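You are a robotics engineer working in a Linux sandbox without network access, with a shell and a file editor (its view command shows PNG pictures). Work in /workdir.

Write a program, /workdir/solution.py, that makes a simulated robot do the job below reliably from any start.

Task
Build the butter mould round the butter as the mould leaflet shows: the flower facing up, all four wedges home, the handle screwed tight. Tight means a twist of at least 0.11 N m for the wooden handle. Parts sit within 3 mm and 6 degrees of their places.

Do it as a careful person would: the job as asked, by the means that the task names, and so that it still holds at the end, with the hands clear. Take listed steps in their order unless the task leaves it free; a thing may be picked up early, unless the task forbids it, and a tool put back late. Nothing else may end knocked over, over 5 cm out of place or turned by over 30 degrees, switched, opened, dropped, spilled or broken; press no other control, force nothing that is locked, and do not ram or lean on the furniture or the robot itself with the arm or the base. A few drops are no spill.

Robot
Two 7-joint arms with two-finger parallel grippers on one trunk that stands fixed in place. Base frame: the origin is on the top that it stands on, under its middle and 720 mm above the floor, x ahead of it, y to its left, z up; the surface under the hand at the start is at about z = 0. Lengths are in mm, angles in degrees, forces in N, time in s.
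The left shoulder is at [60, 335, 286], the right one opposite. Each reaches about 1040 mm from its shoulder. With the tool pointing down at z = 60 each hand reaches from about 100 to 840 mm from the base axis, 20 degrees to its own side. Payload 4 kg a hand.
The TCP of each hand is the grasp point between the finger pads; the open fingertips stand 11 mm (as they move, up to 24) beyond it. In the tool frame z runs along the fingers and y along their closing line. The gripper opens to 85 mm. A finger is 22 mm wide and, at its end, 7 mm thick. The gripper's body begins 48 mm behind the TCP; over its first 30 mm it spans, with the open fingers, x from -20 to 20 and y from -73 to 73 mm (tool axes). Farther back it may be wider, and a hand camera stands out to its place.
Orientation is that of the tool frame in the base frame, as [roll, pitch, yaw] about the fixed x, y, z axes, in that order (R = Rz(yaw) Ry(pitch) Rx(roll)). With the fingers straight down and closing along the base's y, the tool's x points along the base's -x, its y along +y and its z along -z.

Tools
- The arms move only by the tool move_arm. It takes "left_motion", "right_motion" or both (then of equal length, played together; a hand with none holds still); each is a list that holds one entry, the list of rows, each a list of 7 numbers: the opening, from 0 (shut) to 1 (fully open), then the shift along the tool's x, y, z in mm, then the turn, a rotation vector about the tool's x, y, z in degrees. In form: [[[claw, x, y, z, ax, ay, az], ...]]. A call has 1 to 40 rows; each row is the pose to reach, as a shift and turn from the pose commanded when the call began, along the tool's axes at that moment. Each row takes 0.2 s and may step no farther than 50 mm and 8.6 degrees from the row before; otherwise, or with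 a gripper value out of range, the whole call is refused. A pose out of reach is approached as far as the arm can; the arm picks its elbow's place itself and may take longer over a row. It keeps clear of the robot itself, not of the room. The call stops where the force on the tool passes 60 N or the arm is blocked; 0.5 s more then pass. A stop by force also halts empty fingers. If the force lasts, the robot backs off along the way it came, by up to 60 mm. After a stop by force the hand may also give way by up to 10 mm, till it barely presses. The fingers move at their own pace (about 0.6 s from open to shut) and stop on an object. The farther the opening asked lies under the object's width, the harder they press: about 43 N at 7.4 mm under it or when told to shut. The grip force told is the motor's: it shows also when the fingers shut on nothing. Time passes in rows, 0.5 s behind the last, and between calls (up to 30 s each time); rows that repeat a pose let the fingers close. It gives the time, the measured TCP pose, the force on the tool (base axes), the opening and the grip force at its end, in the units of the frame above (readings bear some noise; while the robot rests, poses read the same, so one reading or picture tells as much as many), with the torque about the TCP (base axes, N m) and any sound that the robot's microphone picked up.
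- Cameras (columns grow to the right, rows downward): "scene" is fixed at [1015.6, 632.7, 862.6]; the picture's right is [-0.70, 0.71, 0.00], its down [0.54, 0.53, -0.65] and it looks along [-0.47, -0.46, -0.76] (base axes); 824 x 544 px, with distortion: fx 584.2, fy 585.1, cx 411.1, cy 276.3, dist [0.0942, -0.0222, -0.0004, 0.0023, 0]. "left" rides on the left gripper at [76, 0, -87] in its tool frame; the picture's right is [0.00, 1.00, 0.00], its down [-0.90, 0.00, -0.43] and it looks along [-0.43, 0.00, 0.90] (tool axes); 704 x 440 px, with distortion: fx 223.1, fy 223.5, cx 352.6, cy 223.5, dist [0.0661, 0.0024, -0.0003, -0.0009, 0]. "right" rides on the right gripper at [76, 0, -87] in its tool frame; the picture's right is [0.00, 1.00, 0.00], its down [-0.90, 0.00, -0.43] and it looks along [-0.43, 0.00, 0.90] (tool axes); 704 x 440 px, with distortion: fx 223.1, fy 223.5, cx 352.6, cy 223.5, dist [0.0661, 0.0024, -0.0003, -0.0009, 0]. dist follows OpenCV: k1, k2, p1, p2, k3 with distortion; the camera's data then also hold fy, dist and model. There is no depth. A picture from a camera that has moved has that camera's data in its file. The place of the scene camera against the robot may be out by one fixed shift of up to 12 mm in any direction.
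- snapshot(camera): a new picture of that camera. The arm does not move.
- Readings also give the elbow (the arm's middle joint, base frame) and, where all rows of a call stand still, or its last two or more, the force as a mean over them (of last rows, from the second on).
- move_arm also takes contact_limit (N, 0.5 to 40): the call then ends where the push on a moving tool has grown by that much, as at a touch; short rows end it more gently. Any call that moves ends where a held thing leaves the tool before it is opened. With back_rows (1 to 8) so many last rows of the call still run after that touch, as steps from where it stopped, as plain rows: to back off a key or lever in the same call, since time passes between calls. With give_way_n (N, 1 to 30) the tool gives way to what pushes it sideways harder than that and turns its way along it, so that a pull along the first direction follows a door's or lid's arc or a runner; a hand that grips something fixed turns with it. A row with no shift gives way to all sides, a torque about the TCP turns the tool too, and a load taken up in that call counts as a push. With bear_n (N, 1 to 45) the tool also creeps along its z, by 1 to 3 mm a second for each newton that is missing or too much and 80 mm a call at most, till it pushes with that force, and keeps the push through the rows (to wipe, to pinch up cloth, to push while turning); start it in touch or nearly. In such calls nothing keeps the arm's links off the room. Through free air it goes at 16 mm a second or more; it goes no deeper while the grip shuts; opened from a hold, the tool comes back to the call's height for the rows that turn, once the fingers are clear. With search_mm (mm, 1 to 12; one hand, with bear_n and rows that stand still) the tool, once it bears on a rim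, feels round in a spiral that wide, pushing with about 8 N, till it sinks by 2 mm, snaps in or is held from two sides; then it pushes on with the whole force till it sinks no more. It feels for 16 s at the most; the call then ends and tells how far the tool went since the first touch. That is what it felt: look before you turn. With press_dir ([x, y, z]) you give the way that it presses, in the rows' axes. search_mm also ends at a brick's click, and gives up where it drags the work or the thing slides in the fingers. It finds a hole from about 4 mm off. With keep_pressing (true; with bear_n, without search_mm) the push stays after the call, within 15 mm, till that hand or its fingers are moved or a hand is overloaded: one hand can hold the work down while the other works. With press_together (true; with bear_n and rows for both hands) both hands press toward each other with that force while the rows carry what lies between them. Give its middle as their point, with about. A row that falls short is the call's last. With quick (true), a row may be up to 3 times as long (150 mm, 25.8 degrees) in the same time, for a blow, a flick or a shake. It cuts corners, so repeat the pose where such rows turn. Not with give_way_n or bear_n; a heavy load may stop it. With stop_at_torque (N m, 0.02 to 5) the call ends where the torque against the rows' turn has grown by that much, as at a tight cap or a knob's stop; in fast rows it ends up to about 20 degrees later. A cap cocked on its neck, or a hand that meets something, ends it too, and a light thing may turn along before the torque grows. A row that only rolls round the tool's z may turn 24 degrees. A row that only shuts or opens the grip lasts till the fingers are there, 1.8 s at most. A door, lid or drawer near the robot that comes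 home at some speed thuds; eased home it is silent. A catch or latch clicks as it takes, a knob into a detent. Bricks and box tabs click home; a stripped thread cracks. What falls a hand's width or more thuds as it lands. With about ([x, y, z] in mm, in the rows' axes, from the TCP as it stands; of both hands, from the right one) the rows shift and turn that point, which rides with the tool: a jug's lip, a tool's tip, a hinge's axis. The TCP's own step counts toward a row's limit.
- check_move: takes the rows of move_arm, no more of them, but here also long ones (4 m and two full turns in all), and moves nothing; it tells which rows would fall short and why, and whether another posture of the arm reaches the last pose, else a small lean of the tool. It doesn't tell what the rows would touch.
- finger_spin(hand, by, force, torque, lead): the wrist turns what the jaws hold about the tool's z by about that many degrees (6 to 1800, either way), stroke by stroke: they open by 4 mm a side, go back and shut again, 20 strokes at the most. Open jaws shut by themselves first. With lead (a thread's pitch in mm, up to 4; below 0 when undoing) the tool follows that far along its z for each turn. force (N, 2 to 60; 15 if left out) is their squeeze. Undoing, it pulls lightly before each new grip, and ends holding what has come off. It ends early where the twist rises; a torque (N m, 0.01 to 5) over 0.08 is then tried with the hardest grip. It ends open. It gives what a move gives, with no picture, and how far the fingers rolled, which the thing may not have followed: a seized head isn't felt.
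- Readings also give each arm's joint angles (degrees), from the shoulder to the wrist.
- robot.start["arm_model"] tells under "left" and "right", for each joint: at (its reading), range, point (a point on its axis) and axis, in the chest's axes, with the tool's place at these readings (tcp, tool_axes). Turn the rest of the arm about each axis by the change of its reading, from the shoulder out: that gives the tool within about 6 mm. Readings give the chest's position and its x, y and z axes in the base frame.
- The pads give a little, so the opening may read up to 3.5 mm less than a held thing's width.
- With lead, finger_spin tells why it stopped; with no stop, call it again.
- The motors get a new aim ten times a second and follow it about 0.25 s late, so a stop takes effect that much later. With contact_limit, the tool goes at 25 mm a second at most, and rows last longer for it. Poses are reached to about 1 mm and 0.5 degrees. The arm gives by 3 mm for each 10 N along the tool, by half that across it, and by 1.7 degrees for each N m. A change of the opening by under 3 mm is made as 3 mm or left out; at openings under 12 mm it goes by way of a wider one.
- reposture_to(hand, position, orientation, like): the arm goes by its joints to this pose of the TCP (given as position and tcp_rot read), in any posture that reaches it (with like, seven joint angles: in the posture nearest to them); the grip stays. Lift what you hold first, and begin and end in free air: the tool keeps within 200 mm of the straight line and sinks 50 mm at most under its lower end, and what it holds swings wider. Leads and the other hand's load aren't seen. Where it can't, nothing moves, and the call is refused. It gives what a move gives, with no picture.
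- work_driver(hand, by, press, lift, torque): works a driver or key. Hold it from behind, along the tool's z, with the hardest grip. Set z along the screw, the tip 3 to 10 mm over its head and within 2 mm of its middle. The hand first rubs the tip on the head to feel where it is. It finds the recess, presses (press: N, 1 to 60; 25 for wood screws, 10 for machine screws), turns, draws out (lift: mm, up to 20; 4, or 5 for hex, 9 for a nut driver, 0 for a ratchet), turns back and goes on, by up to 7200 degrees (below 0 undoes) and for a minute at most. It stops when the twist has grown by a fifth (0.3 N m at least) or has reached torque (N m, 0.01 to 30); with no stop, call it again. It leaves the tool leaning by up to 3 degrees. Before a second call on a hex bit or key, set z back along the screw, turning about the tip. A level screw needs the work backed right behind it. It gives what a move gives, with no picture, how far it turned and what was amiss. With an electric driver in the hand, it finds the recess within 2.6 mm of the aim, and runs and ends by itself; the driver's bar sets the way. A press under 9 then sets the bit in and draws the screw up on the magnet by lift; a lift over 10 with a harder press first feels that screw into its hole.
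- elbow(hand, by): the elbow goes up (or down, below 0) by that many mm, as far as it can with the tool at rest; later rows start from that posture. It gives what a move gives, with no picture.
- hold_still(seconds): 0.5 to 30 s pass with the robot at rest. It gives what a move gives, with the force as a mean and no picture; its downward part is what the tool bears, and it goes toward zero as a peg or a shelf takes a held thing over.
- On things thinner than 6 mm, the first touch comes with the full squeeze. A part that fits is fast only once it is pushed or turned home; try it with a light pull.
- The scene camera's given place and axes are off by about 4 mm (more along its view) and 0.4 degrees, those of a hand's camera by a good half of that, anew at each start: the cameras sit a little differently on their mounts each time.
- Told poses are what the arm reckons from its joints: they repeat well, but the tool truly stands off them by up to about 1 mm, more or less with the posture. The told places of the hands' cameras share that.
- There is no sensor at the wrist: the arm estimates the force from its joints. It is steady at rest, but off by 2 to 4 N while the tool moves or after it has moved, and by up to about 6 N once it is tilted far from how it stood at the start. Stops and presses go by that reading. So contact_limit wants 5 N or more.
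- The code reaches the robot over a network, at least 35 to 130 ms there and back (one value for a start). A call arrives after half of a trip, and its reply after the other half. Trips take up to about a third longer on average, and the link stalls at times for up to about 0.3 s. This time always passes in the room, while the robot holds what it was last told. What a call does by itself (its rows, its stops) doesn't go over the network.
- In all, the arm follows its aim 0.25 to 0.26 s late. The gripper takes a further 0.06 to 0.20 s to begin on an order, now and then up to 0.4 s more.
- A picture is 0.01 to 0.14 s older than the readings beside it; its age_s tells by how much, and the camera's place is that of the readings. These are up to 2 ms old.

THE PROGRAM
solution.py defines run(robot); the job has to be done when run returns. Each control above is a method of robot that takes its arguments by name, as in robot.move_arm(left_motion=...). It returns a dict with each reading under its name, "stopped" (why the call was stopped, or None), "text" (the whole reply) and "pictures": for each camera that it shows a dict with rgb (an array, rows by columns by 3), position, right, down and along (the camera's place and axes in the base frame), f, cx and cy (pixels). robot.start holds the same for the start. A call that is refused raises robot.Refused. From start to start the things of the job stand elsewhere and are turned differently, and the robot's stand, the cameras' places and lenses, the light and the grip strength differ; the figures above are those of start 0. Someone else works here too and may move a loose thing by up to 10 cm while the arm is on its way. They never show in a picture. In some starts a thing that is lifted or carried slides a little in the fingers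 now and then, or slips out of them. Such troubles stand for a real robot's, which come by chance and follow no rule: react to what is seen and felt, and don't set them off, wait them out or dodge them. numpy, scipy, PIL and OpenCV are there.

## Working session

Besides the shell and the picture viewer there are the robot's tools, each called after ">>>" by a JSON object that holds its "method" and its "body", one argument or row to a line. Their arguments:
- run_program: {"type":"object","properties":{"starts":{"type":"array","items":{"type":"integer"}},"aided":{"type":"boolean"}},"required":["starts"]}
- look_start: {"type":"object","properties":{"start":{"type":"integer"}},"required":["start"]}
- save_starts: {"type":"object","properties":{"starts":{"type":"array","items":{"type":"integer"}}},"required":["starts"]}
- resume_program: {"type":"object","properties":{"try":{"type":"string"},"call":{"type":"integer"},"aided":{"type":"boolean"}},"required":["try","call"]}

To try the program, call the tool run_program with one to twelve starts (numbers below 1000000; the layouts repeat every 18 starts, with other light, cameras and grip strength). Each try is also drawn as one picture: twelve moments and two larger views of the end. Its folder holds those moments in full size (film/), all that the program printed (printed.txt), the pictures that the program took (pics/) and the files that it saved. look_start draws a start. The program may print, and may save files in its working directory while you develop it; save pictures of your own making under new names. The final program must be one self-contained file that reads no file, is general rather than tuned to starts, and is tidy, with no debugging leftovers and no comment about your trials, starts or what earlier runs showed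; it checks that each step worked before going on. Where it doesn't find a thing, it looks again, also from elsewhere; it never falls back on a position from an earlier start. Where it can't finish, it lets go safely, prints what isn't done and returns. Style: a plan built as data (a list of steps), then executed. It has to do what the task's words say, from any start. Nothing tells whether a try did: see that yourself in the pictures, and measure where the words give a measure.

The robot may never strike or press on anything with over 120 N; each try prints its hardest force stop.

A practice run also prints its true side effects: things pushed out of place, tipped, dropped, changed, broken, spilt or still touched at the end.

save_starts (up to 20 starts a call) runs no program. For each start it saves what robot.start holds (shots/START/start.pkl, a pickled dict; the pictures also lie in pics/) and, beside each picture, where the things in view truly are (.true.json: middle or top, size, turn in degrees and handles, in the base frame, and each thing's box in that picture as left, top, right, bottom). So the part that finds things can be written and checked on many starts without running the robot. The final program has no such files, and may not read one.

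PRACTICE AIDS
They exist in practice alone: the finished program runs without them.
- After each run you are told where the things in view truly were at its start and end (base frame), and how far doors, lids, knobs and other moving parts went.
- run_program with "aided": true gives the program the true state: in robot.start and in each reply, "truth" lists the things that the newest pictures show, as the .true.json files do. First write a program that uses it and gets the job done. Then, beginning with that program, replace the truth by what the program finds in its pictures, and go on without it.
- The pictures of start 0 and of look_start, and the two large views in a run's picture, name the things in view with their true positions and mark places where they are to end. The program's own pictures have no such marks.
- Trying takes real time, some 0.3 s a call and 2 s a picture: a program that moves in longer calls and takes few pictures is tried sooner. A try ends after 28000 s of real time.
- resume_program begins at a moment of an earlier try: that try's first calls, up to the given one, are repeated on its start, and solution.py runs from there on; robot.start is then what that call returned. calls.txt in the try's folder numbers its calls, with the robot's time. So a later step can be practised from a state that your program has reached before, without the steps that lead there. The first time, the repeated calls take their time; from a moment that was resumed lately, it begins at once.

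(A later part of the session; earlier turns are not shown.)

```bash
cd /workdir && ls && wc -l parts/*.py dev_tail.py && cat parts/a_geometry.py
```

```text
__pycache__
build.sh
col.py
crop.py
dev.json
dev_tail.py
devlib.py
he.pkl
lg.py
m1.py
m2.py
m3.py
m4.py
m5.py
m6.py
m7.py
meas.py
mont.py
parts
pics
runs
sf.py
shots
sim_offline.py
solution.py
start0
t1.py
t2.py
t3.py
t4.py
t5.py
t6.py
t7.py
v
vis.py
vistools.py
x1.py
x2.py
x3.py
  217 parts/a_geometry.py
  287 parts/b_vision.py
   84 parts/c_arm.py
  129 parts/d_bench.py
  347 parts/e_work.py
   88 dev_tail.py
 1152 total
"""Builds the butter mould round the butter, with the left arm and its hand camera.

Things are found by matching their edges to models of their shapes. Poses are 4 x 4
matrices in the robot's base frame; lengths are in mm, angles in degrees.
"""
import functools
import itertools
from dataclasses import dataclass, field

import cv2
import numpy as np
from numpy.linalg import inv, norm
from scipy.spatial import ConvexHull
from scipy.spatial.transform import Rotation


# ---------------------------------------------------------------- poses

def frame(x=0.0, y=0.0, z=0.0, roll=0.0, pitch=0.0, yaw=0.0):
    pose = np.eye(4)
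    pose[:3, :3] = Rotation.from_euler("xyz", [roll, pitch, yaw], degrees=True).as_matrix()
    pose[:3, 3] = x, y, z
    return pose


def from_change(change):
    """The pose (or poses) for a shift and a rotation vector, given as six numbers."""
    change = np.asarray(change, float)
    pose = np.zeros(change.shape[:-1] + (4, 4))
    pose[..., :3, :3] = Rotation.from_rotvec(change[..., 3:], degrees=True).as_matrix()
    pose[..., :3, 3] = change[..., :3]
    pose[..., 3, 3] = 1
    return pose


def change_between(first, second):
    """The shift and rotation vector that lead from first to second, in first's axes."""
    step = inv(first) @ second
    return np.r_[step[:3, 3], Rotation.from_matrix(step[:3, :3]).as_rotvec(degrees=True)]


def carry(pose, points):
    return points @ pose[:3, :3].T + pose[:3, 3]


def raised(pose, height):
    return frame(z=height) @ pose


def unit(vectors):
    return vectors / np.maximum(norm(vectors, axis=-1, keepdims=True), 1e-9)


def wrapped(angle):
    return (angle + 180) % 360 - 180


def bearing(vector):
    return np.degrees(np.arctan2(vector[1], vector[0]))


def angle_between(first, second):
    return np.degrees(np.arccos(np.clip(unit(first) @ unit(second), -1, 1)))


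UP = np.array([0.0, 0.0, 1.0])


# ---------------------------------------------------------------- shapes

def box(xs, ys, zs):
    return np.array(list(itertools.product(xs, ys, zs)), float)


def both(half):
    return (-half, half)


def ring(radius, z, count=24, x=0.0, y=0.0):
    angles = np.arange(count) * 2 * np.pi / count
    return np.c_[x + radius * np.cos(angles), y + radius * np.sin(angles), np.full(count, z)]


def lathe(*profile):
    return np.vstack([ring(radius, z) for radius, z in profile])


def rounded_box(half_x, half_y, height, radius):
    ball = np.vstack([ring(radius * np.cos(a), radius * np.sin(a), 16)
                      for a in np.radians(np.arange(-90, 91, 22.5))]).round(6)
    corners = np.where(ball > 0, [half_x - radius, half_y - radius, height - radius],
                       [radius - half_x, radius - half_y, radius])
    return np.vstack([(corners + ball) * [i, j, 1] for i in (-1, 1) for j in (-1, 1)])


def rectangle(xs, ys, z):
    return np.array([[xs[0], ys[0], z], [xs[1], ys[0], z], [xs[1], ys[1], z], [xs[0], ys[1], z]], float)


class Shape:
    """Convex pieces with outlines drawn on them, cut into short stretches of edge."""

    def __init__(self, pieces, marks=(), colour=None, spacing=4.0):
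        self.colour = colour
        self.pieces, edges = [], []
        for points in pieces:
            hull = ConvexHull(points)
            self.pieces.append(np.unique(hull.equations.round(5), axis=0))
            for i, j in zip(*np.nonzero(hull.neighbors > np.arange(len(hull.neighbors))[:, None])):
                normals = hull.equations[[i, hull.neighbors[i, j]], :3]
                bend = angle_between(*normals)
                if bend > 0.5:
                    edges.append((*points[np.delete(hull.simplices[i], j)], *normals, bend > 50))
        for outline in marks:
            edges += [(a, b, UP, UP, True) for a, b in zip(outline, np.roll(outline, -1, 0))]
        stretches = []
        for a, b, first, second, sharp in edges:
            count = max(1, round(norm(b - a) / spacing))
            stretches += [(a + (b - a) * (k + 0.5) / count, (b - a) / count, first, second, sharp)
                          for k in range(count) if norm(b - a) > 1.2]
        self.points, self.spans, self.normal_a, self.normal_b, self.sharp = map(np.array, zip(*stretches))
        corners = np.vstack(pieces)
        self.corners = corners[ConvexHull(corners).vertices]
        self.middle = (corners.min(0) + corners.max(0)) / 2
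        self.radius = norm(corners - self.middle, axis=1).max()

    def entry(self, starts, ways, margin=0.0):
        """The share of each way at which it enters the shape (grown by margin); inf if never."""
        nearest = np.full(len(starts), np.inf)
        for planes in self.pieces:
            height = starts @ planes[:, :3].T + planes[:, 3] - margin
            rate = ways @ planes[:, :3].T
            crossing = -height / np.where(abs(rate) < 1e-9, 1e-9, rate)
            enters = np.where(rate <= -1e-9, crossing, 0).max(1).clip(0)
            leaves = np.where(rate > -1e-9, crossing, 1).min(1).clip(max=1)
            nearest = np.where(enters < leaves, np.minimum(nearest, enters), nearest)
        return nearest

    def distance(self, points):
        """About how far each point lies outside the shape."""
        return np.min([(points @ p[:, :3].T + p[:, 3]).max(1) for p in self.pieces], axis=0)

    def outline(self, eye):
        """Indices of the stretches that show as edges from a point in the shape's own frame."""
        ways = eye - self.points
        turning = (ways * self.normal_a).sum(1) * (ways * self.normal_b).sum(1) < 0
        chosen = np.flatnonzero(self.sharp | turning)
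        return chosen[np.isinf(self.entry(self.points[chosen], ways[chosen], -0.2))]


# Colours: redness, yellowness and brightness against the table's, each with its spread.
PALE = ((-0.03, 0.03, 0.25), (0.12, 0.14, 0.45))
RUDDY = ((0.14, 0.13, -0.05), (0.05, 0.16, 0.45))
DARK = ((0.05, -0.20, -0.72), (0.12, 0.20, 0.28))
YELLOW = ((-0.14, 0.16, 0.42), (0.08, 0.14, 0.35))
ANY = ((0.0, 0.0, 0.0), (9.0, 9.0, 9.0))
WHITE = ((-0.16, -0.28, 0.35), (0.08, 0.09, 0.40))


def flower_marks(z):
    petals = [ring(3.9, z, 8, x, y) for x, y, _ in ring(11.4, 0, 8)]
    leaves = [[(19.7, 0), (31, 3.6), (43, 0), (31, -3.6)],
              [(19.7, 0), (30.3, 13.7), (44, 15.6)], [(19.7, 0), (30.3, -13.7), (44, -15.6)]]
    return [ring(4.5, z, 8), *petals,
            *(np.array([(s * x, y, z) for x, y in leaf]) for leaf in leaves for s in (-1, 1))]


def tenon(s):
    return np.vstack([box((s * 27, s * 63), both(8), (26.5, 50.5)), box((s * 67,), both(5.5), (29, 48))])


def window(x, y):
    return rectangle((x - 9.2, x + 9.2), (19.3, 45.7), y)[:, [0, 2, 1]]


# Each shape stands on z = 0 as it does in the mould, and is gripped across its y.
SHAPES = {
    "base": Shape([box(both(90), both(100), (0, 30))],
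                  [rectangle(both(28.8), (y - 8.8, y + 8.8), 30) for y in both(60)], RUDDY),
    "end": Shape([box(both(28), both(8), (0, 71)), tenon(-1), tenon(1)],
                 [rectangle((x - 5.8, x + 5.8), both(4), 50.5) for x in both(50)], PALE),
    "side": Shape([box(both(88), both(8), (0, 65))],
                  [window(x, y) for x in both(60) for y in both(8)], RUDDY),
    "plate": Shape([box(both(50.8), both(26.8), (0, 16))], flower_marks(16), PALE),
    "butter": Shape([rounded_box(49.7, 26, 38, 3)], [], YELLOW),
    "lid": Shape([box(both(50.8), both(26.9), (0, 14.6)), lathe((13, 13), (13, 28.3)),
                  lathe((5, 27), (5, 39.8), (3.1, 42.8))], [ring(3.1, 42.8, 8)], PALE),
    "wedge": Shape([box(both(4.7), both(7.7), (30, 69.7)),
                    np.vstack([box(both(4.8), both(3.4), (6, 31)), box(both(1.5), both(3.2), (0,))])],
                   [], DARK, 3.0),
    "handle": Shape([lathe((13, 0), (13, 16.5)),
                     lathe((13, 15.6), (16.9, 24), (17.9, 33), (17.5, 42), (15, 48.5), (6.5, 52))],
                    [ring(5.2, 0, 10), ring(15, 48.5)], RUDDY),
    "rack": Shape([box(both(125), both(125), (0, 10)), box((93, 117), both(90), (9, 42))], [], ANY, 8.0),
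    "board": Shape([box(both(110), both(125), (0, 10))], [], ANY, 8.0),
    "leaflet": Shape([np.vstack([box((92, 97), both(210), (0,)), box((-49,), both(210), (265,))])], [], WHITE, 12.0),
}


def fingertip(opening):
    """How far the fingertips stand beyond the TCP at this opening."""
    return np.sqrt(57.15 ** 2 - (opening / 2 - 4.9) ** 2) - 32.6


@functools.cache
def gripper_shape(opening):
    """The gripper with its camera and wrist, in the tool frame."""
    half, tip = opening / 2, fingertip(opening)
    finger = [box(both(11), (half, half + 7), (tip - 37.5, tip)),
              np.vstack([box(both(7.5), (half + 3, half + 11), (tip - 4,)),
                         box(both(7.5), (half + 3, half + 16), (tip - 18, tip - 40))]),
              np.vstack([box(both(13), (half, half + 18), (tip - 36,)), box(both(10), (half + 35,), (tip - 44, tip - 56)),
                         box(both(20), (half,), (tip - 52,)), box(both(20), (6,), (-75,)),
                         box(both(14), (68,), (-62, -78))])]
    body = [lathe((22, -48), (38, -72), (38, -110)), lathe((48, -110), (48, -330)),
            box((40, 104), both(26), (-125, -96)), box((0, 90), both(48), (-200, -140))]
    return Shape([piece * [1, s, 1] for piece in finger for s in (-1, 1)] + body, spacing=7.0)
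```

```bash
cd /workdir && cat parts/b_vision.py
```

```text
# ---------------------------------------------------------------- pictures

def edge_field(image, blur):
    """Each pixel's edge direction as cos and sin of its double angle, faint edges counting less."""
    smooth = cv2.GaussianBlur(np.log(image + 25), (0, 0), 0.7)
    gx, gy = (cv2.Sobel(smooth, -1, i, 1 - i, scale=1 / 8) for i in (1, 0))
    xx, yy, xy = (cv2.GaussianBlur((a * b).sum(2), (0, 0), blur) for a, b in ((gx, gx), (gy, gy), (gx, gy)))
    return np.dstack([xx - yy, 2 * xy]) / (xx + yy + 0.04 ** 2)[..., None]


def hues(rgb):
    """Redness, yellowness and brightness, the first two made fairly proof against shade."""
    red, green, blue = np.moveaxis(np.log(rgb + 1), -1, 0)
    return np.stack([red - green + 0.15 * green, green - blue + 0.15 * green, green], -1)


def told_camera(picture):
    pose = frame(*picture["position"])
    axes = np.array([picture[name] for name in ("right", "down", "along")]).T
    pose[:3, :3] = Rotation.from_matrix(axes).as_matrix()
    return pose


class View:
    """A picture of the hand camera, with the places of camera and tool."""

    def __init__(self, picture, tool, camera, gripper):
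        self.picture, self.tool, self.camera, self.gripper = picture, tool, camera, gripper
        self.image = cv2.GaussianBlur(picture["rgb"].astype(np.float32), (0, 0), 0.6)
        self.field = edge_field(self.image, 1.3)
        self.free = self.free_of_gripper()

    def free_of_gripper(self):
        rows, columns = self.image.shape[:2]
        p = self.picture
        grid = np.dstack(np.meshgrid(np.arange(1.5, columns, 4), np.arange(1.5, rows, 4)))
        lens = np.array([[p["f"], 0, p["cx"]], [0, p["fy"], p["cy"]], [0, 0, 1]])
        flat = cv2.undistortPoints(grid.reshape(-1, 1, 2), lens, np.array(p["dist"], float)).reshape(-1, 2)
        eye = inv(self.tool) @ self.camera
        ways = np.c_[flat, np.ones(len(flat))] @ eye[:3, :3].T * 200
        free = np.isinf(self.gripper.entry(eye[:3, 3] + ways * 0.1, ways, 2.5)).reshape(grid.shape[:2])
        return cv2.resize(free.astype(np.float32), (columns, rows))

    def pixels(self, points):
        """Where points show; those far outside the picture get a place outside it."""
        p = self.picture
        local = (points - self.camera[:3, 3]) @ self.camera[:3, :3]
        x, y = np.moveaxis(local[..., :2] / np.maximum(local[..., 2:], 1e-3), -1, 0).clip(-2.5, 2.5)
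        k1, k2, p1, p2, k3 = p["dist"]
        r = np.minimum(x * x + y * y, 4)
        scale = 1 + r * (k1 + r * (k2 + r * k3))
        return np.stack([p["f"] * (x * scale + 2 * p1 * x * y + p2 * (r + 2 * x * x)) + p["cx"],
                         p["fy"] * (y * scale + 2 * p2 * x * y + p1 * (r + 2 * y * y)) + p["cy"]], -1)

    def read(self, layer, pixels, mode=cv2.INTER_LINEAR):
        grid = pixels.reshape(len(pixels), -1, 2).astype(np.float32)
        return cv2.remap(layer, grid, None, mode).reshape(pixels.shape[:-1] + layer.shape[2:])

    def visible(self, shape, pose, others):
        """The stretches of a shape's edges that this picture can show."""
        eye = self.camera[:3, 3]
        chosen = shape.outline(carry(inv(pose), eye))
        points = carry(pose, shape.points[chosen])
        pixels = self.pixels(points)
        inside = ((pixels > 8) & (pixels < np.array(self.image.shape[1::-1]) - 8)).all(1)
        chosen, points = chosen[inside], points[inside]
        for other, place, margin in [(self.gripper, self.tool, 0.6), *((*o, -0.3) for o in others)]:
            local = carry(inv(place), points)
            clear = np.isinf(other.entry(local, (carry(inv(place), eye) - local) * 0.85, margin))
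            chosen, points = chosen[clear], points[clear]
        return chosen

    def strips(self, shape, pose, chosen):
        """The middles, lengthwise vectors and normals of these stretches in the picture."""
        middle, half = shape.points[chosen], shape.spans[chosen] * 0.4
        start, end = (self.pixels(carry(pose, middle + s * half)) for s in (-1, 1))
        return (start + end) / 2, end - start, unit((end - start)[:, ::-1] * [-1, 1])

    def match(self, shape, pose, others, reach):
        """For each visible stretch: its point, its normal, and the offset and strength of the edge near it."""
        chosen = self.visible(shape, pose, others)
        middle, along, normal = self.strips(shape, pose, chosen)
        apart = middle[:, None] - middle
        across, beside = abs((apart * normal).sum(2)), abs((apart * unit(along)).sum(2))
        twins = (abs(normal @ normal.T) > 0.95) & (across > 0.4) & (across < 2) & (beside < norm(along, axis=1) * 0.7)
        keep = (norm(along, axis=1) > 1) & ~twins.any(0)
        if not keep.any():
            return np.zeros((0, 3)), np.zeros((0, 2)), np.zeros(0), np.zeros(0)
        chosen, middle, along, normal = chosen[keep], middle[keep], along[keep], normal[keep]
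        offsets = np.arange(-reach - 1, reach + 1.01, 0.25)
        grid = (middle[:, None, None] + along[:, None, None] * np.linspace(-0.5, 0.5, 5)[:, None, None]
                + normal[:, None, None] * offsets[:, None])
        profile = self.read(self.image, grid, cv2.INTER_CUBIC).mean(1)
        slope, offsets = norm(profile[:, 4:] - profile[:, :-4], axis=2), offsets[2:-2]
        peaks = (slope[:, 1:-1] >= slope[:, 2:]) & (slope[:, 1:-1] > slope[:, :-2])
        merit = peaks * np.sqrt(slope[:, 1:-1]) * np.exp(-0.5 * (offsets[1:-1] / reach) ** 2)
        rows, best = np.arange(len(chosen)), merit.argmax(1) + 1
        before, peak, after = (slope[rows, best + k] for k in (-1, 0, 1))
        offset = offsets[best] + (0.125 * (before - after) / np.minimum(before - 2 * peak + after, -1e-6)).clip(-0.25, 0.25)
        contrast = peak / (profile[rows, best + 2].mean(1) + 25)
        strength = np.clip((contrast - 0.02) / 0.08, 0, 1) * peaks.any(1)
        return shape.points[chosen], normal, offset, strength

    def leverage(self, points, normals, pose):
        """How far the points move along their normals in the picture as a pose shifts and turns."""
        rate = np.stack([((self.pixels(points + 0.05 * axis) - self.pixels(points - 0.05 * axis)) * normals).sum(1)
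                         for axis in pose[:3, :3].T], 1) / 0.1
        return np.c_[rate, np.radians(np.cross(carry(inv(pose), points), rate))]


# ---------------------------------------------------------------- fitting a shape to pictures

@dataclass
class Fit:
    """A pose, and the share of the shape's edges that were met: in all views, and in the last one."""
    pose: np.ndarray
    quality: float
    latest: float
    count: int


def robust_step(leverage, offset, strength, reach, gone, spread):
    """The change that best explains the offsets, given what has changed already and what may."""
    change = np.zeros(len(spread))
    for _ in range(4):
        weight = strength / (1 + ((offset - leverage @ change) / max(0.4, reach / 4)) ** 2) / 0.6 ** 2
        change = np.linalg.solve(leverage.T @ (leverage * weight[:, None]) + np.diag(spread ** -2.0),
                                 leverage.T @ (weight * offset) - gone / spread ** 2)
    return change


def sweep(shape, pivot, place, views, others, changes):
    """The one among these changes of the pivot that lays the shape's edges best on the pictures'."""
    poses, merit, count = pivot @ from_change(changes) @ place, np.zeros(len(changes)), 1
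    for view in views:
        chosen = view.visible(shape, pivot @ place, others)
        chosen = chosen[::len(chosen) // 90 + 1]
        if len(chosen):
            x, y = view.strips(shape, pivot @ place, chosen)[2].T
            points = np.einsum("kij,nj->kni", poses[:, :3, :3], shape.points[chosen]) + poses[:, None, :3, 3]
            found = view.read(view.field, view.pixels(points))
            merit += found[..., 0] @ (x * x - y * y) + found[..., 1] @ (2 * x * y)
            count += len(chosen)
    doubt = ((changes / np.maximum(abs(changes).max(0), 1e-6)) ** 2).sum(1)
    return changes[np.argmax(merit / count - 0.02 * doubt)]


def fit(shape, pose, spread, views, others=(), pivot=None, scan=None):
    """Refines a pose.

    spread is how far it may be off, along and about the pivot's axes (upright, through the
    shape's middle, if none is given); scan holds the limits of a coarse search made first.
    """
    if pivot is None:
        lying = abs(pose[2, 0]) < 0.7
        pivot = frame(*carry(pose, shape.middle), yaw=bearing(pose[:, 0] if lying else pose[:, 2]))
    start, place, spread = pivot, inv(pivot) @ pose, np.array(spread, float)
    if scan is not None:
        steps = [1.3] * 3 + [min(3.0, np.degrees(1.6 / shape.radius))] * 3
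        axes = [np.linspace(-limit, limit, 2 * min(int(np.ceil(limit / step)), 10) + 1) for limit, step in zip(scan, steps)]
        pivot = pivot @ from_change(sweep(shape, pivot, place, views, others, np.array(list(itertools.product(*axes)))))
    for reach in (3.5, 2.5, 1.8, 1.5, 1.5):
        found = []
        for view in views:
            points, normals, offset, strength = view.match(shape, pivot @ place, others, reach)
            found.append((view.leverage(carry(pivot @ place, points), normals, pivot), offset, strength))
        leverage, offset, strength = map(np.concatenate, zip(*found))
        change = robust_step(leverage, offset, strength, reach, change_between(start, pivot), spread)
        pivot = pivot @ from_change(change)
    hits = strength * np.exp(-0.5 * ((offset - leverage @ change) / 0.7) ** 2)
    latest = hits[len(hits) - len(found[-1][1]):]
    return Fit(pivot @ place, hits.sum() / (len(hits) + 5), latest.sum() / (len(latest) + 5), len(hits))


def calibrate(pose, views):
    """Fits the base and the camera's seat on the hand together; returns the fit and the seat's error."""
    shape, start = SHAPES["base"], pose
    spread, error = np.array([9, 9, 0.001, 0.02, 0.02, 3, 2.5, 2.5, 4, 0.3, 0.3, 0.3]), np.eye(4)
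    for reach in (7, 5, 3, 2, 1.5, 1.5, 1.5):
        found = []
        for view in views:
            view.camera = told_camera(view.picture) @ error
            points, normals, offset, strength = view.match(shape, pose, (), reach)
            points = carry(pose, points)
            found.append((np.c_[view.leverage(points, normals, pose), -view.leverage(points, normals, view.camera)],
                          offset, strength))
        leverage, offset, strength = map(np.concatenate, zip(*found))
        gone = np.r_[change_between(start, pose), change_between(np.eye(4), error)]
        change = robust_step(leverage, offset, strength, reach, gone, spread)
        pose, error = pose @ from_change(change[:6]), error @ from_change(change[6:])
    return fit(shape, pose, spread[:6], views), error


# ---------------------------------------------------------------- searching the table

def resting(shape, roll=0.0, pitch=0.0):
    """The shape turned this way, with its middle over the origin and its lowest point at z = 0."""
    pose = frame(roll=roll, pitch=pitch) @ frame(*-shape.middle)
    return raised(pose, -carry(pose, shape.corners)[:, 2].min())


def top_points(shape, pose):
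    """Points of a shape's upper surface, and points just outside it as seen from above."""
    corners = carry(pose, shape.corners)
    low, high = corners.min(0), corners.max(0)
    step = max(2.0, np.sqrt(np.prod((high - low)[:2]) / 60))
    grid = np.dstack(np.meshgrid(*(np.arange(a - 3 * step, b + 3 * step, step) for a, b in zip(low[:2], high[:2]))))
    starts = np.c_[grid.reshape(-1, 2), np.full(grid.size // 2, high[2] + 1)]
    depth = high[2] - low[2] + 2
    local, ways = carry(inv(pose), starts), np.tile(-pose[2, :3] * depth, (len(starts), 1))
    share = shape.entry(local, ways)
    inner = np.isfinite(shape.entry(local, ways, -1.5))
    outer = np.isinf(shape.entry(local, ways, 3)) & np.isfinite(shape.entry(local, ways, 3 + step))
    top = starts[inner] - UP * depth * share[inner, None]
    return top, np.c_[starts[outer, :2], np.full(outer.sum(), top[:, 2].mean())]


def likeness(colours, colour):
    return np.exp(-0.5 * (((colours - colour[0]) / colour[1]) ** 2).sum(-1)).astype(np.float32)


class Map:
    """Pictures laid onto level planes over a stretch of the table, to search them for one shape."""

    def __init__(self, shape, views, area, table_colour):
        self.shape, self.views, self.table_colour = shape, views, table_colour
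        self.cell = float(np.clip(shape.radius / 25, 1.5, 3))
        self.border = int((1.4 * shape.radius + 12) / self.cell)
        self.xs, self.ys = (np.arange(low, high, self.cell) for low, high in area)
        wide = [np.arange(-self.border, len(a) + self.border) * self.cell + a[0] for a in (self.xs, self.ys)]
        self.grid, self.levels = np.dstack(np.meshgrid(*wide)), {}

    def level(self, z):
        """Edge directions (two layers) and likeness to the shape's colour on the plane at height z."""
        z = 5 * round(z / 5)
        if z not in self.levels:
            points = np.dstack([self.grid, np.full(self.grid.shape[:2], z)])
            total, weights = 0, 0.15
            for view in self.views:
                pixels, ways = view.pixels(points), view.camera[:3, 3] - points
                weight = cv2.erode(view.read(view.free, pixels), np.ones((5, 5)))
                weight *= (unit(ways)[..., 2].clip(0) ** 5).astype(np.float32)
                flat = view.read(view.image, pixels)
                colour = likeness(hues(flat) - self.table_colour, self.shape.colour)
                total = total + np.dstack([edge_field(flat, 0.9), colour]) * weight[..., None]
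                weights = weights + weight
            layers = total / weights[..., None]
            layers[..., :2] -= cv2.GaussianBlur(layers[..., :2], (0, 0), 5)
            self.levels[z] = cv2.split(layers)
        return self.levels[z]

    def candidates(self, pose, yaws, count):
        """The likeliest (merit, pose) of the shape resting as in pose, at any place and these yaws."""
        shape = self.shape
        chosen = shape.outline(carry(inv(pose), UP * 5000))
        spans = unit(shape.spans[chosen] @ pose[:3, :3].T)
        level = np.flatnonzero(abs(spans[:, 2]) < 0.3)
        level = level[np.linspace(0, len(level) - 1, min(len(level), 70)).astype(int)]
        edges, headings = carry(pose, shape.points[chosen[level]]), bearing(spans[level].T)
        inner, outer = top_points(shape, pose)
        best, best_yaw = np.full((len(self.ys), len(self.xs)), -9, np.float32), np.zeros((len(self.ys), len(self.xs)))
        for yaw in yaws:
            merit, double = np.zeros_like(best), np.radians(2 * (headings + yaw))
            for points, layer, weights in ((edges, 0, -np.cos(double)), (edges, 1, -np.sin(double)),
                                           (inner, 2, np.full(len(inner), 0.35)), (outer, 2, np.full(len(outer), -0.25))):
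                cells = np.round(carry(frame(yaw=yaw), points)[:, :2] / self.cell).astype(int) + self.border
                for (i, j), z, weight in zip(cells, points[:, 2], weights / len(points)):
                    part = self.level(z)[layer][j:j + len(self.ys), i:i + len(self.xs)]
                    cv2.scaleAdd(part, weight, merit, merit)
            best_yaw[merit > best] = yaw
            best = np.maximum(best, merit)
        rows, columns = np.nonzero(best == cv2.dilate(best, np.ones((7, 7))))
        return [(best[j, i], frame(self.xs[i], self.ys[j], yaw=best_yaw[j, i]) @ pose)
                for j, i in sorted(zip(rows, columns), key=lambda cell: -best[cell])[:count]]


def colour_match(shape, pose, views, table_colour):
    """How much the top of a shape at this pose has the colour that it should have."""
    points, total, count = top_points(shape, pose)[0], 0, 1e-3
    for view in views:
        pixels = view.pixels(points)
        weight = view.read(view.free, pixels) * unit(view.camera[:3, 3] - points)[:, 2].clip(0) ** 4
        total += weight @ likeness(hues(view.read(view.image, pixels)) - table_colour, shape.colour)
        count += weight.sum()
    return total / count
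```

```bash
cd /workdir && cat parts/c_arm.py parts/d_bench.py
```

```text
# ---------------------------------------------------------------- the arm

SHOULDER = np.array([60.0, 335.0, 286.0])
FULL_OPENING = 85.0


class Setback(Exception):
    """Something did not go as planned; the step may be tried anew."""


def downward(x, y, z, heading=0.0, lean=0.0):
    """The tool with its fingers down and its camera toward heading; lean tips the fingers that way."""
    return frame(x, y, z, roll=180, pitch=-lean, yaw=heading)


def wrist_angle(tool):
    """About where the last joint stands at this pose of the tool."""
    return wrapped(bearing(tool[:3, 3] - SHOULDER) - bearing(tool[:3, 1]) - 90)


def between(start, end, stride):
    """Poses from start to end, eased at both ends; the wrist turns the way that stays within its range."""
    first, last = (bearing(pose[:3, 3] - SHOULDER) - wrist_angle(pose) for pose in (start, end))
    leaning = frame(yaw=-first) @ start
    turn = np.r_[0, 0, 0, change_between(leaning, frame(yaw=-last) @ end)[3:]]
    shift = end[:3, 3] - start[:3, 3]
    count = int(max(norm(shift) / stride, (abs(last - first) + norm(turn)) / 7.5)) + 1
    paces = np.r_[0.5, np.ones(count - 1), 0.5] if count > 1 else np.ones(1)
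    poses = []
    for share in np.cumsum(paces) / paces.sum():
        poses.append(frame(yaw=first + share * (last - first)) @ leaning @ from_change(share * turn))
        poses[-1][:3, 3] = start[:3, 3] + share * shift
    return poses


class Hand:
    """The left arm with its gripper and camera."""

    def __init__(self, robot):
        self.robot, self.opening, self.camera_error = robot, FULL_OPENING, np.eye(4)
        self.note(robot.start)

    def note(self, reply):
        self.pose = frame(*reply["left_position"], *reply["left_tcp_rot"])
        self.width, self.squeeze = reply["left_gripper_width"], reply["left_grasp_force"]
        self.force, self.stopped = np.array(reply["left_ft_force"]), reply.get("stopped")
        return reply

    def send(self, changes, **options):
        rows = [[self.opening / FULL_OPENING, *map(float, change)] for change in changes]
        self.note(self.robot.move_arm(left_motion=[rows], **options))

    def make_ready(self):
        """Parks the right hand beside the work and brings the left wrist toward the middle of its range."""
        start = self.robot.start
        right = frame(*start["right_position"], *start["right_tcp_rot"])
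        parking = np.r_[carry(inv(right), np.array([450.0, -420.0, 300.0])), 0, 0, 0]
        unwinding = np.r_[0, 0, 0, 0, 0, -0.4 * start["left_joint angles"][6]]
        shares = np.linspace(0, 1, 14)[1:]
        self.send(np.outer(shares, unwinding), right_motion=[[[1.0, *map(float, s * parking)] for s in shares]])

    def move(self, *legs, **options):
        """Follows legs of (pose, mm a row) and comes to rest; returns whether nothing stopped it."""
        poses = []
        for goal, stride in legs:
            poses += between(poses[-1] if poses else self.pose, goal, stride)
        while poses:
            changes = []
            while poses and len(changes) < 39 and (not changes or norm(changes[-1][3:]) < 160):
                changes.append(change_between(self.pose, poses.pop(0)))
            self.send(changes + changes[-1:], **options)
            if self.stopped:
                return False
        return True

    def set_opening(self, opening):
        self.opening = float(np.clip(opening, 0, FULL_OPENING))
        self.send(np.zeros((1, 6)))

    def look(self):
        picture = self.robot.snapshot(camera="left")["pictures"]["left"]
        return View(picture, self.pose, told_camera(picture) @ self.camera_error, gripper_shape(self.width))


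# ---------------------------------------------------------------- what stands where

WORK_AREA = ((200, 760), (-260, 760))


@dataclass(eq=False)
class Thing:
    kind: str
    pose: np.ndarray
    seated: object = None

    @property
    def shape(self):
        return SHAPES[self.kind]

    @property
    def middle(self):
        return carry(self.pose, self.shape.middle)

    def move_to(self, pose):
        """Takes this pose; that of the round handle is rolled about its axis so that its y lies level."""
        if self.kind == "handle":
            axis = pose[:3, 2]
            level = unit(np.cross(UP, axis) if abs(axis[2]) < 0.9 else np.cross(axis, self.pose[:3, 0]))
            pose = pose.copy()
            pose[:3, :2] = np.c_[np.cross(level, axis), level]
        self.pose = pose


# How far a thing may be off a pose found for it, along and about upright axes.
FLAT = (4, 4, 0.001, 0.001, 0.001, 4)
STANDING = (4, 4, 0.3, 0.1, 0.1, 4)
LEANING = (4, 4, 3, 6, 6, 6)


@dataclass
class Habit:
    """How many there are of a kind, how it may rest (roll, pitch, height) and how well it has to fit."""
    number: int
    rests: tuple
    sure: float = 0.55
    yaws: tuple = (-90, 90)
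    spread: tuple = STANDING


HABITS = {
    "base": Habit(1, ((0, 0, 0),), spread=FLAT),
    "end": Habit(2, ((0, 0, 10),)),
    "side": Habit(2, ((0, 0, 10),)),
    "butter": Habit(1, ((0, 0, 10),)),
    "lid": Habit(1, ((0, 0, 10),)),
    "wedge": Habit(4, ((0, 0, 12),), 0.3),
    "board": Habit(1, ((0, 0, 0),), 0.4, spread=FLAT),
    "rack": Habit(1, ((0, 0, 0),), 0.4, (-180, 180), FLAT),
    "leaflet": Habit(1, ((0, 0, 0),), 0.3, (-30, 30), FLAT),
    "plate": Habit(1, ((0, 0, 0), (0, 0, 10)), spread=LEANING),
    "handle": Habit(1, ((0, 86, 0), (0, 86, 10)), 0.45, (-180, 180), LEANING),
}


def around(point, reach):
    return [(c - reach, c + reach) for c in point[:2]]


def gap(shape, pose, other, place):
    """About how far two shapes are apart; below 0 they overlap."""
    there = inv(place) @ pose
    rough = other.distance(carry(there, shape.middle[None]))[0] - shape.radius
    if rough > 30:
        return rough
    return min(other.distance(carry(there, shape.points)).min(),
               shape.distance(carry(inv(there), other.points)).min())


class Bench:
    """The things on the table, as far as they have been seen."""

    def __init__(self):
        self.things, self.table_colour = [], None

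    def of_kind(self, *kinds):
        return [thing for thing in self.things if thing.kind in kinds]

    def solids(self, *left_out):
        return [(thing.shape, thing.pose) for thing in self.things if thing not in left_out]

    def clearance(self, shape, pose, *left_out):
        return min([gap(shape, pose, *solid) for solid in self.solids(*left_out)], default=np.inf)

    def refit(self, thing, views, scan=None):
        """The best fit of a standing thing to these views, from where it is thought to be."""
        return fit(thing.shape, thing.pose, HABITS[thing.kind].spread, views, self.solids(thing), scan=scan)

    def search(self, kind, views, area=WORK_AREA):
        """Adds the things of a kind that are missing and that these views show."""
        shape, habit = SHAPES[kind], HABITS[kind]
        chart = Map(shape, views, area, self.table_colour)
        yaws = np.arange(*habit.yaws, min(12, np.degrees(4 / shape.radius)))
        rated = []
        for roll, pitch, height in habit.rests:
            for _, pose in chart.candidates(raised(resting(shape, roll, pitch), height), yaws, 8 + 2 * habit.number):
                thing = Thing(kind, pose)
                nearest = sorted(views, key=lambda view: norm(view.camera[:3, 3] - thing.middle))[:4]
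                found = self.refit(thing, nearest, (3, 40, 0, 0, 0, 1) if kind == "leaflet" else None)
                thing.move_to(found.pose)
                colour = colour_match(shape, found.pose, nearest, self.table_colour)
                rated.append((found.quality * min(1, 0.5 + 2 * colour), thing))
        for merit, thing in sorted(rated, key=lambda entry: -entry[0]):
            if merit > habit.sure and len(self.of_kind(kind)) < habit.number and self.has_room_for(thing):
                self.things.append(thing)
                trace("found", thing, merit)

    def has_room_for(self, thing):
        """Whether a thing could be there, given the others; only wedges reach into another thing, the rack."""
        for other in self.things:
            if {thing.kind, other.kind} != {"wedge", "rack"} and (
                    gap(thing.shape, thing.pose, other.shape, other.pose) < -3
                    or other.kind == thing.kind and norm(other.middle - thing.middle) < 9):
                return False
        return True

    def take_stock(self, views):
        """Searches the views for all that is missing; the boards are sought under what stands on them."""
        for kind, habit in HABITS.items():
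            if len(self.of_kind(kind)) < habit.number:
                load = self.of_kind(*{"board": ("end", "side"), "rack": ("butter",)}.get(kind, ()))
                self.search(kind, views, around(np.mean([t.middle for t in load], 0), 45) if load else WORK_AREA)
```

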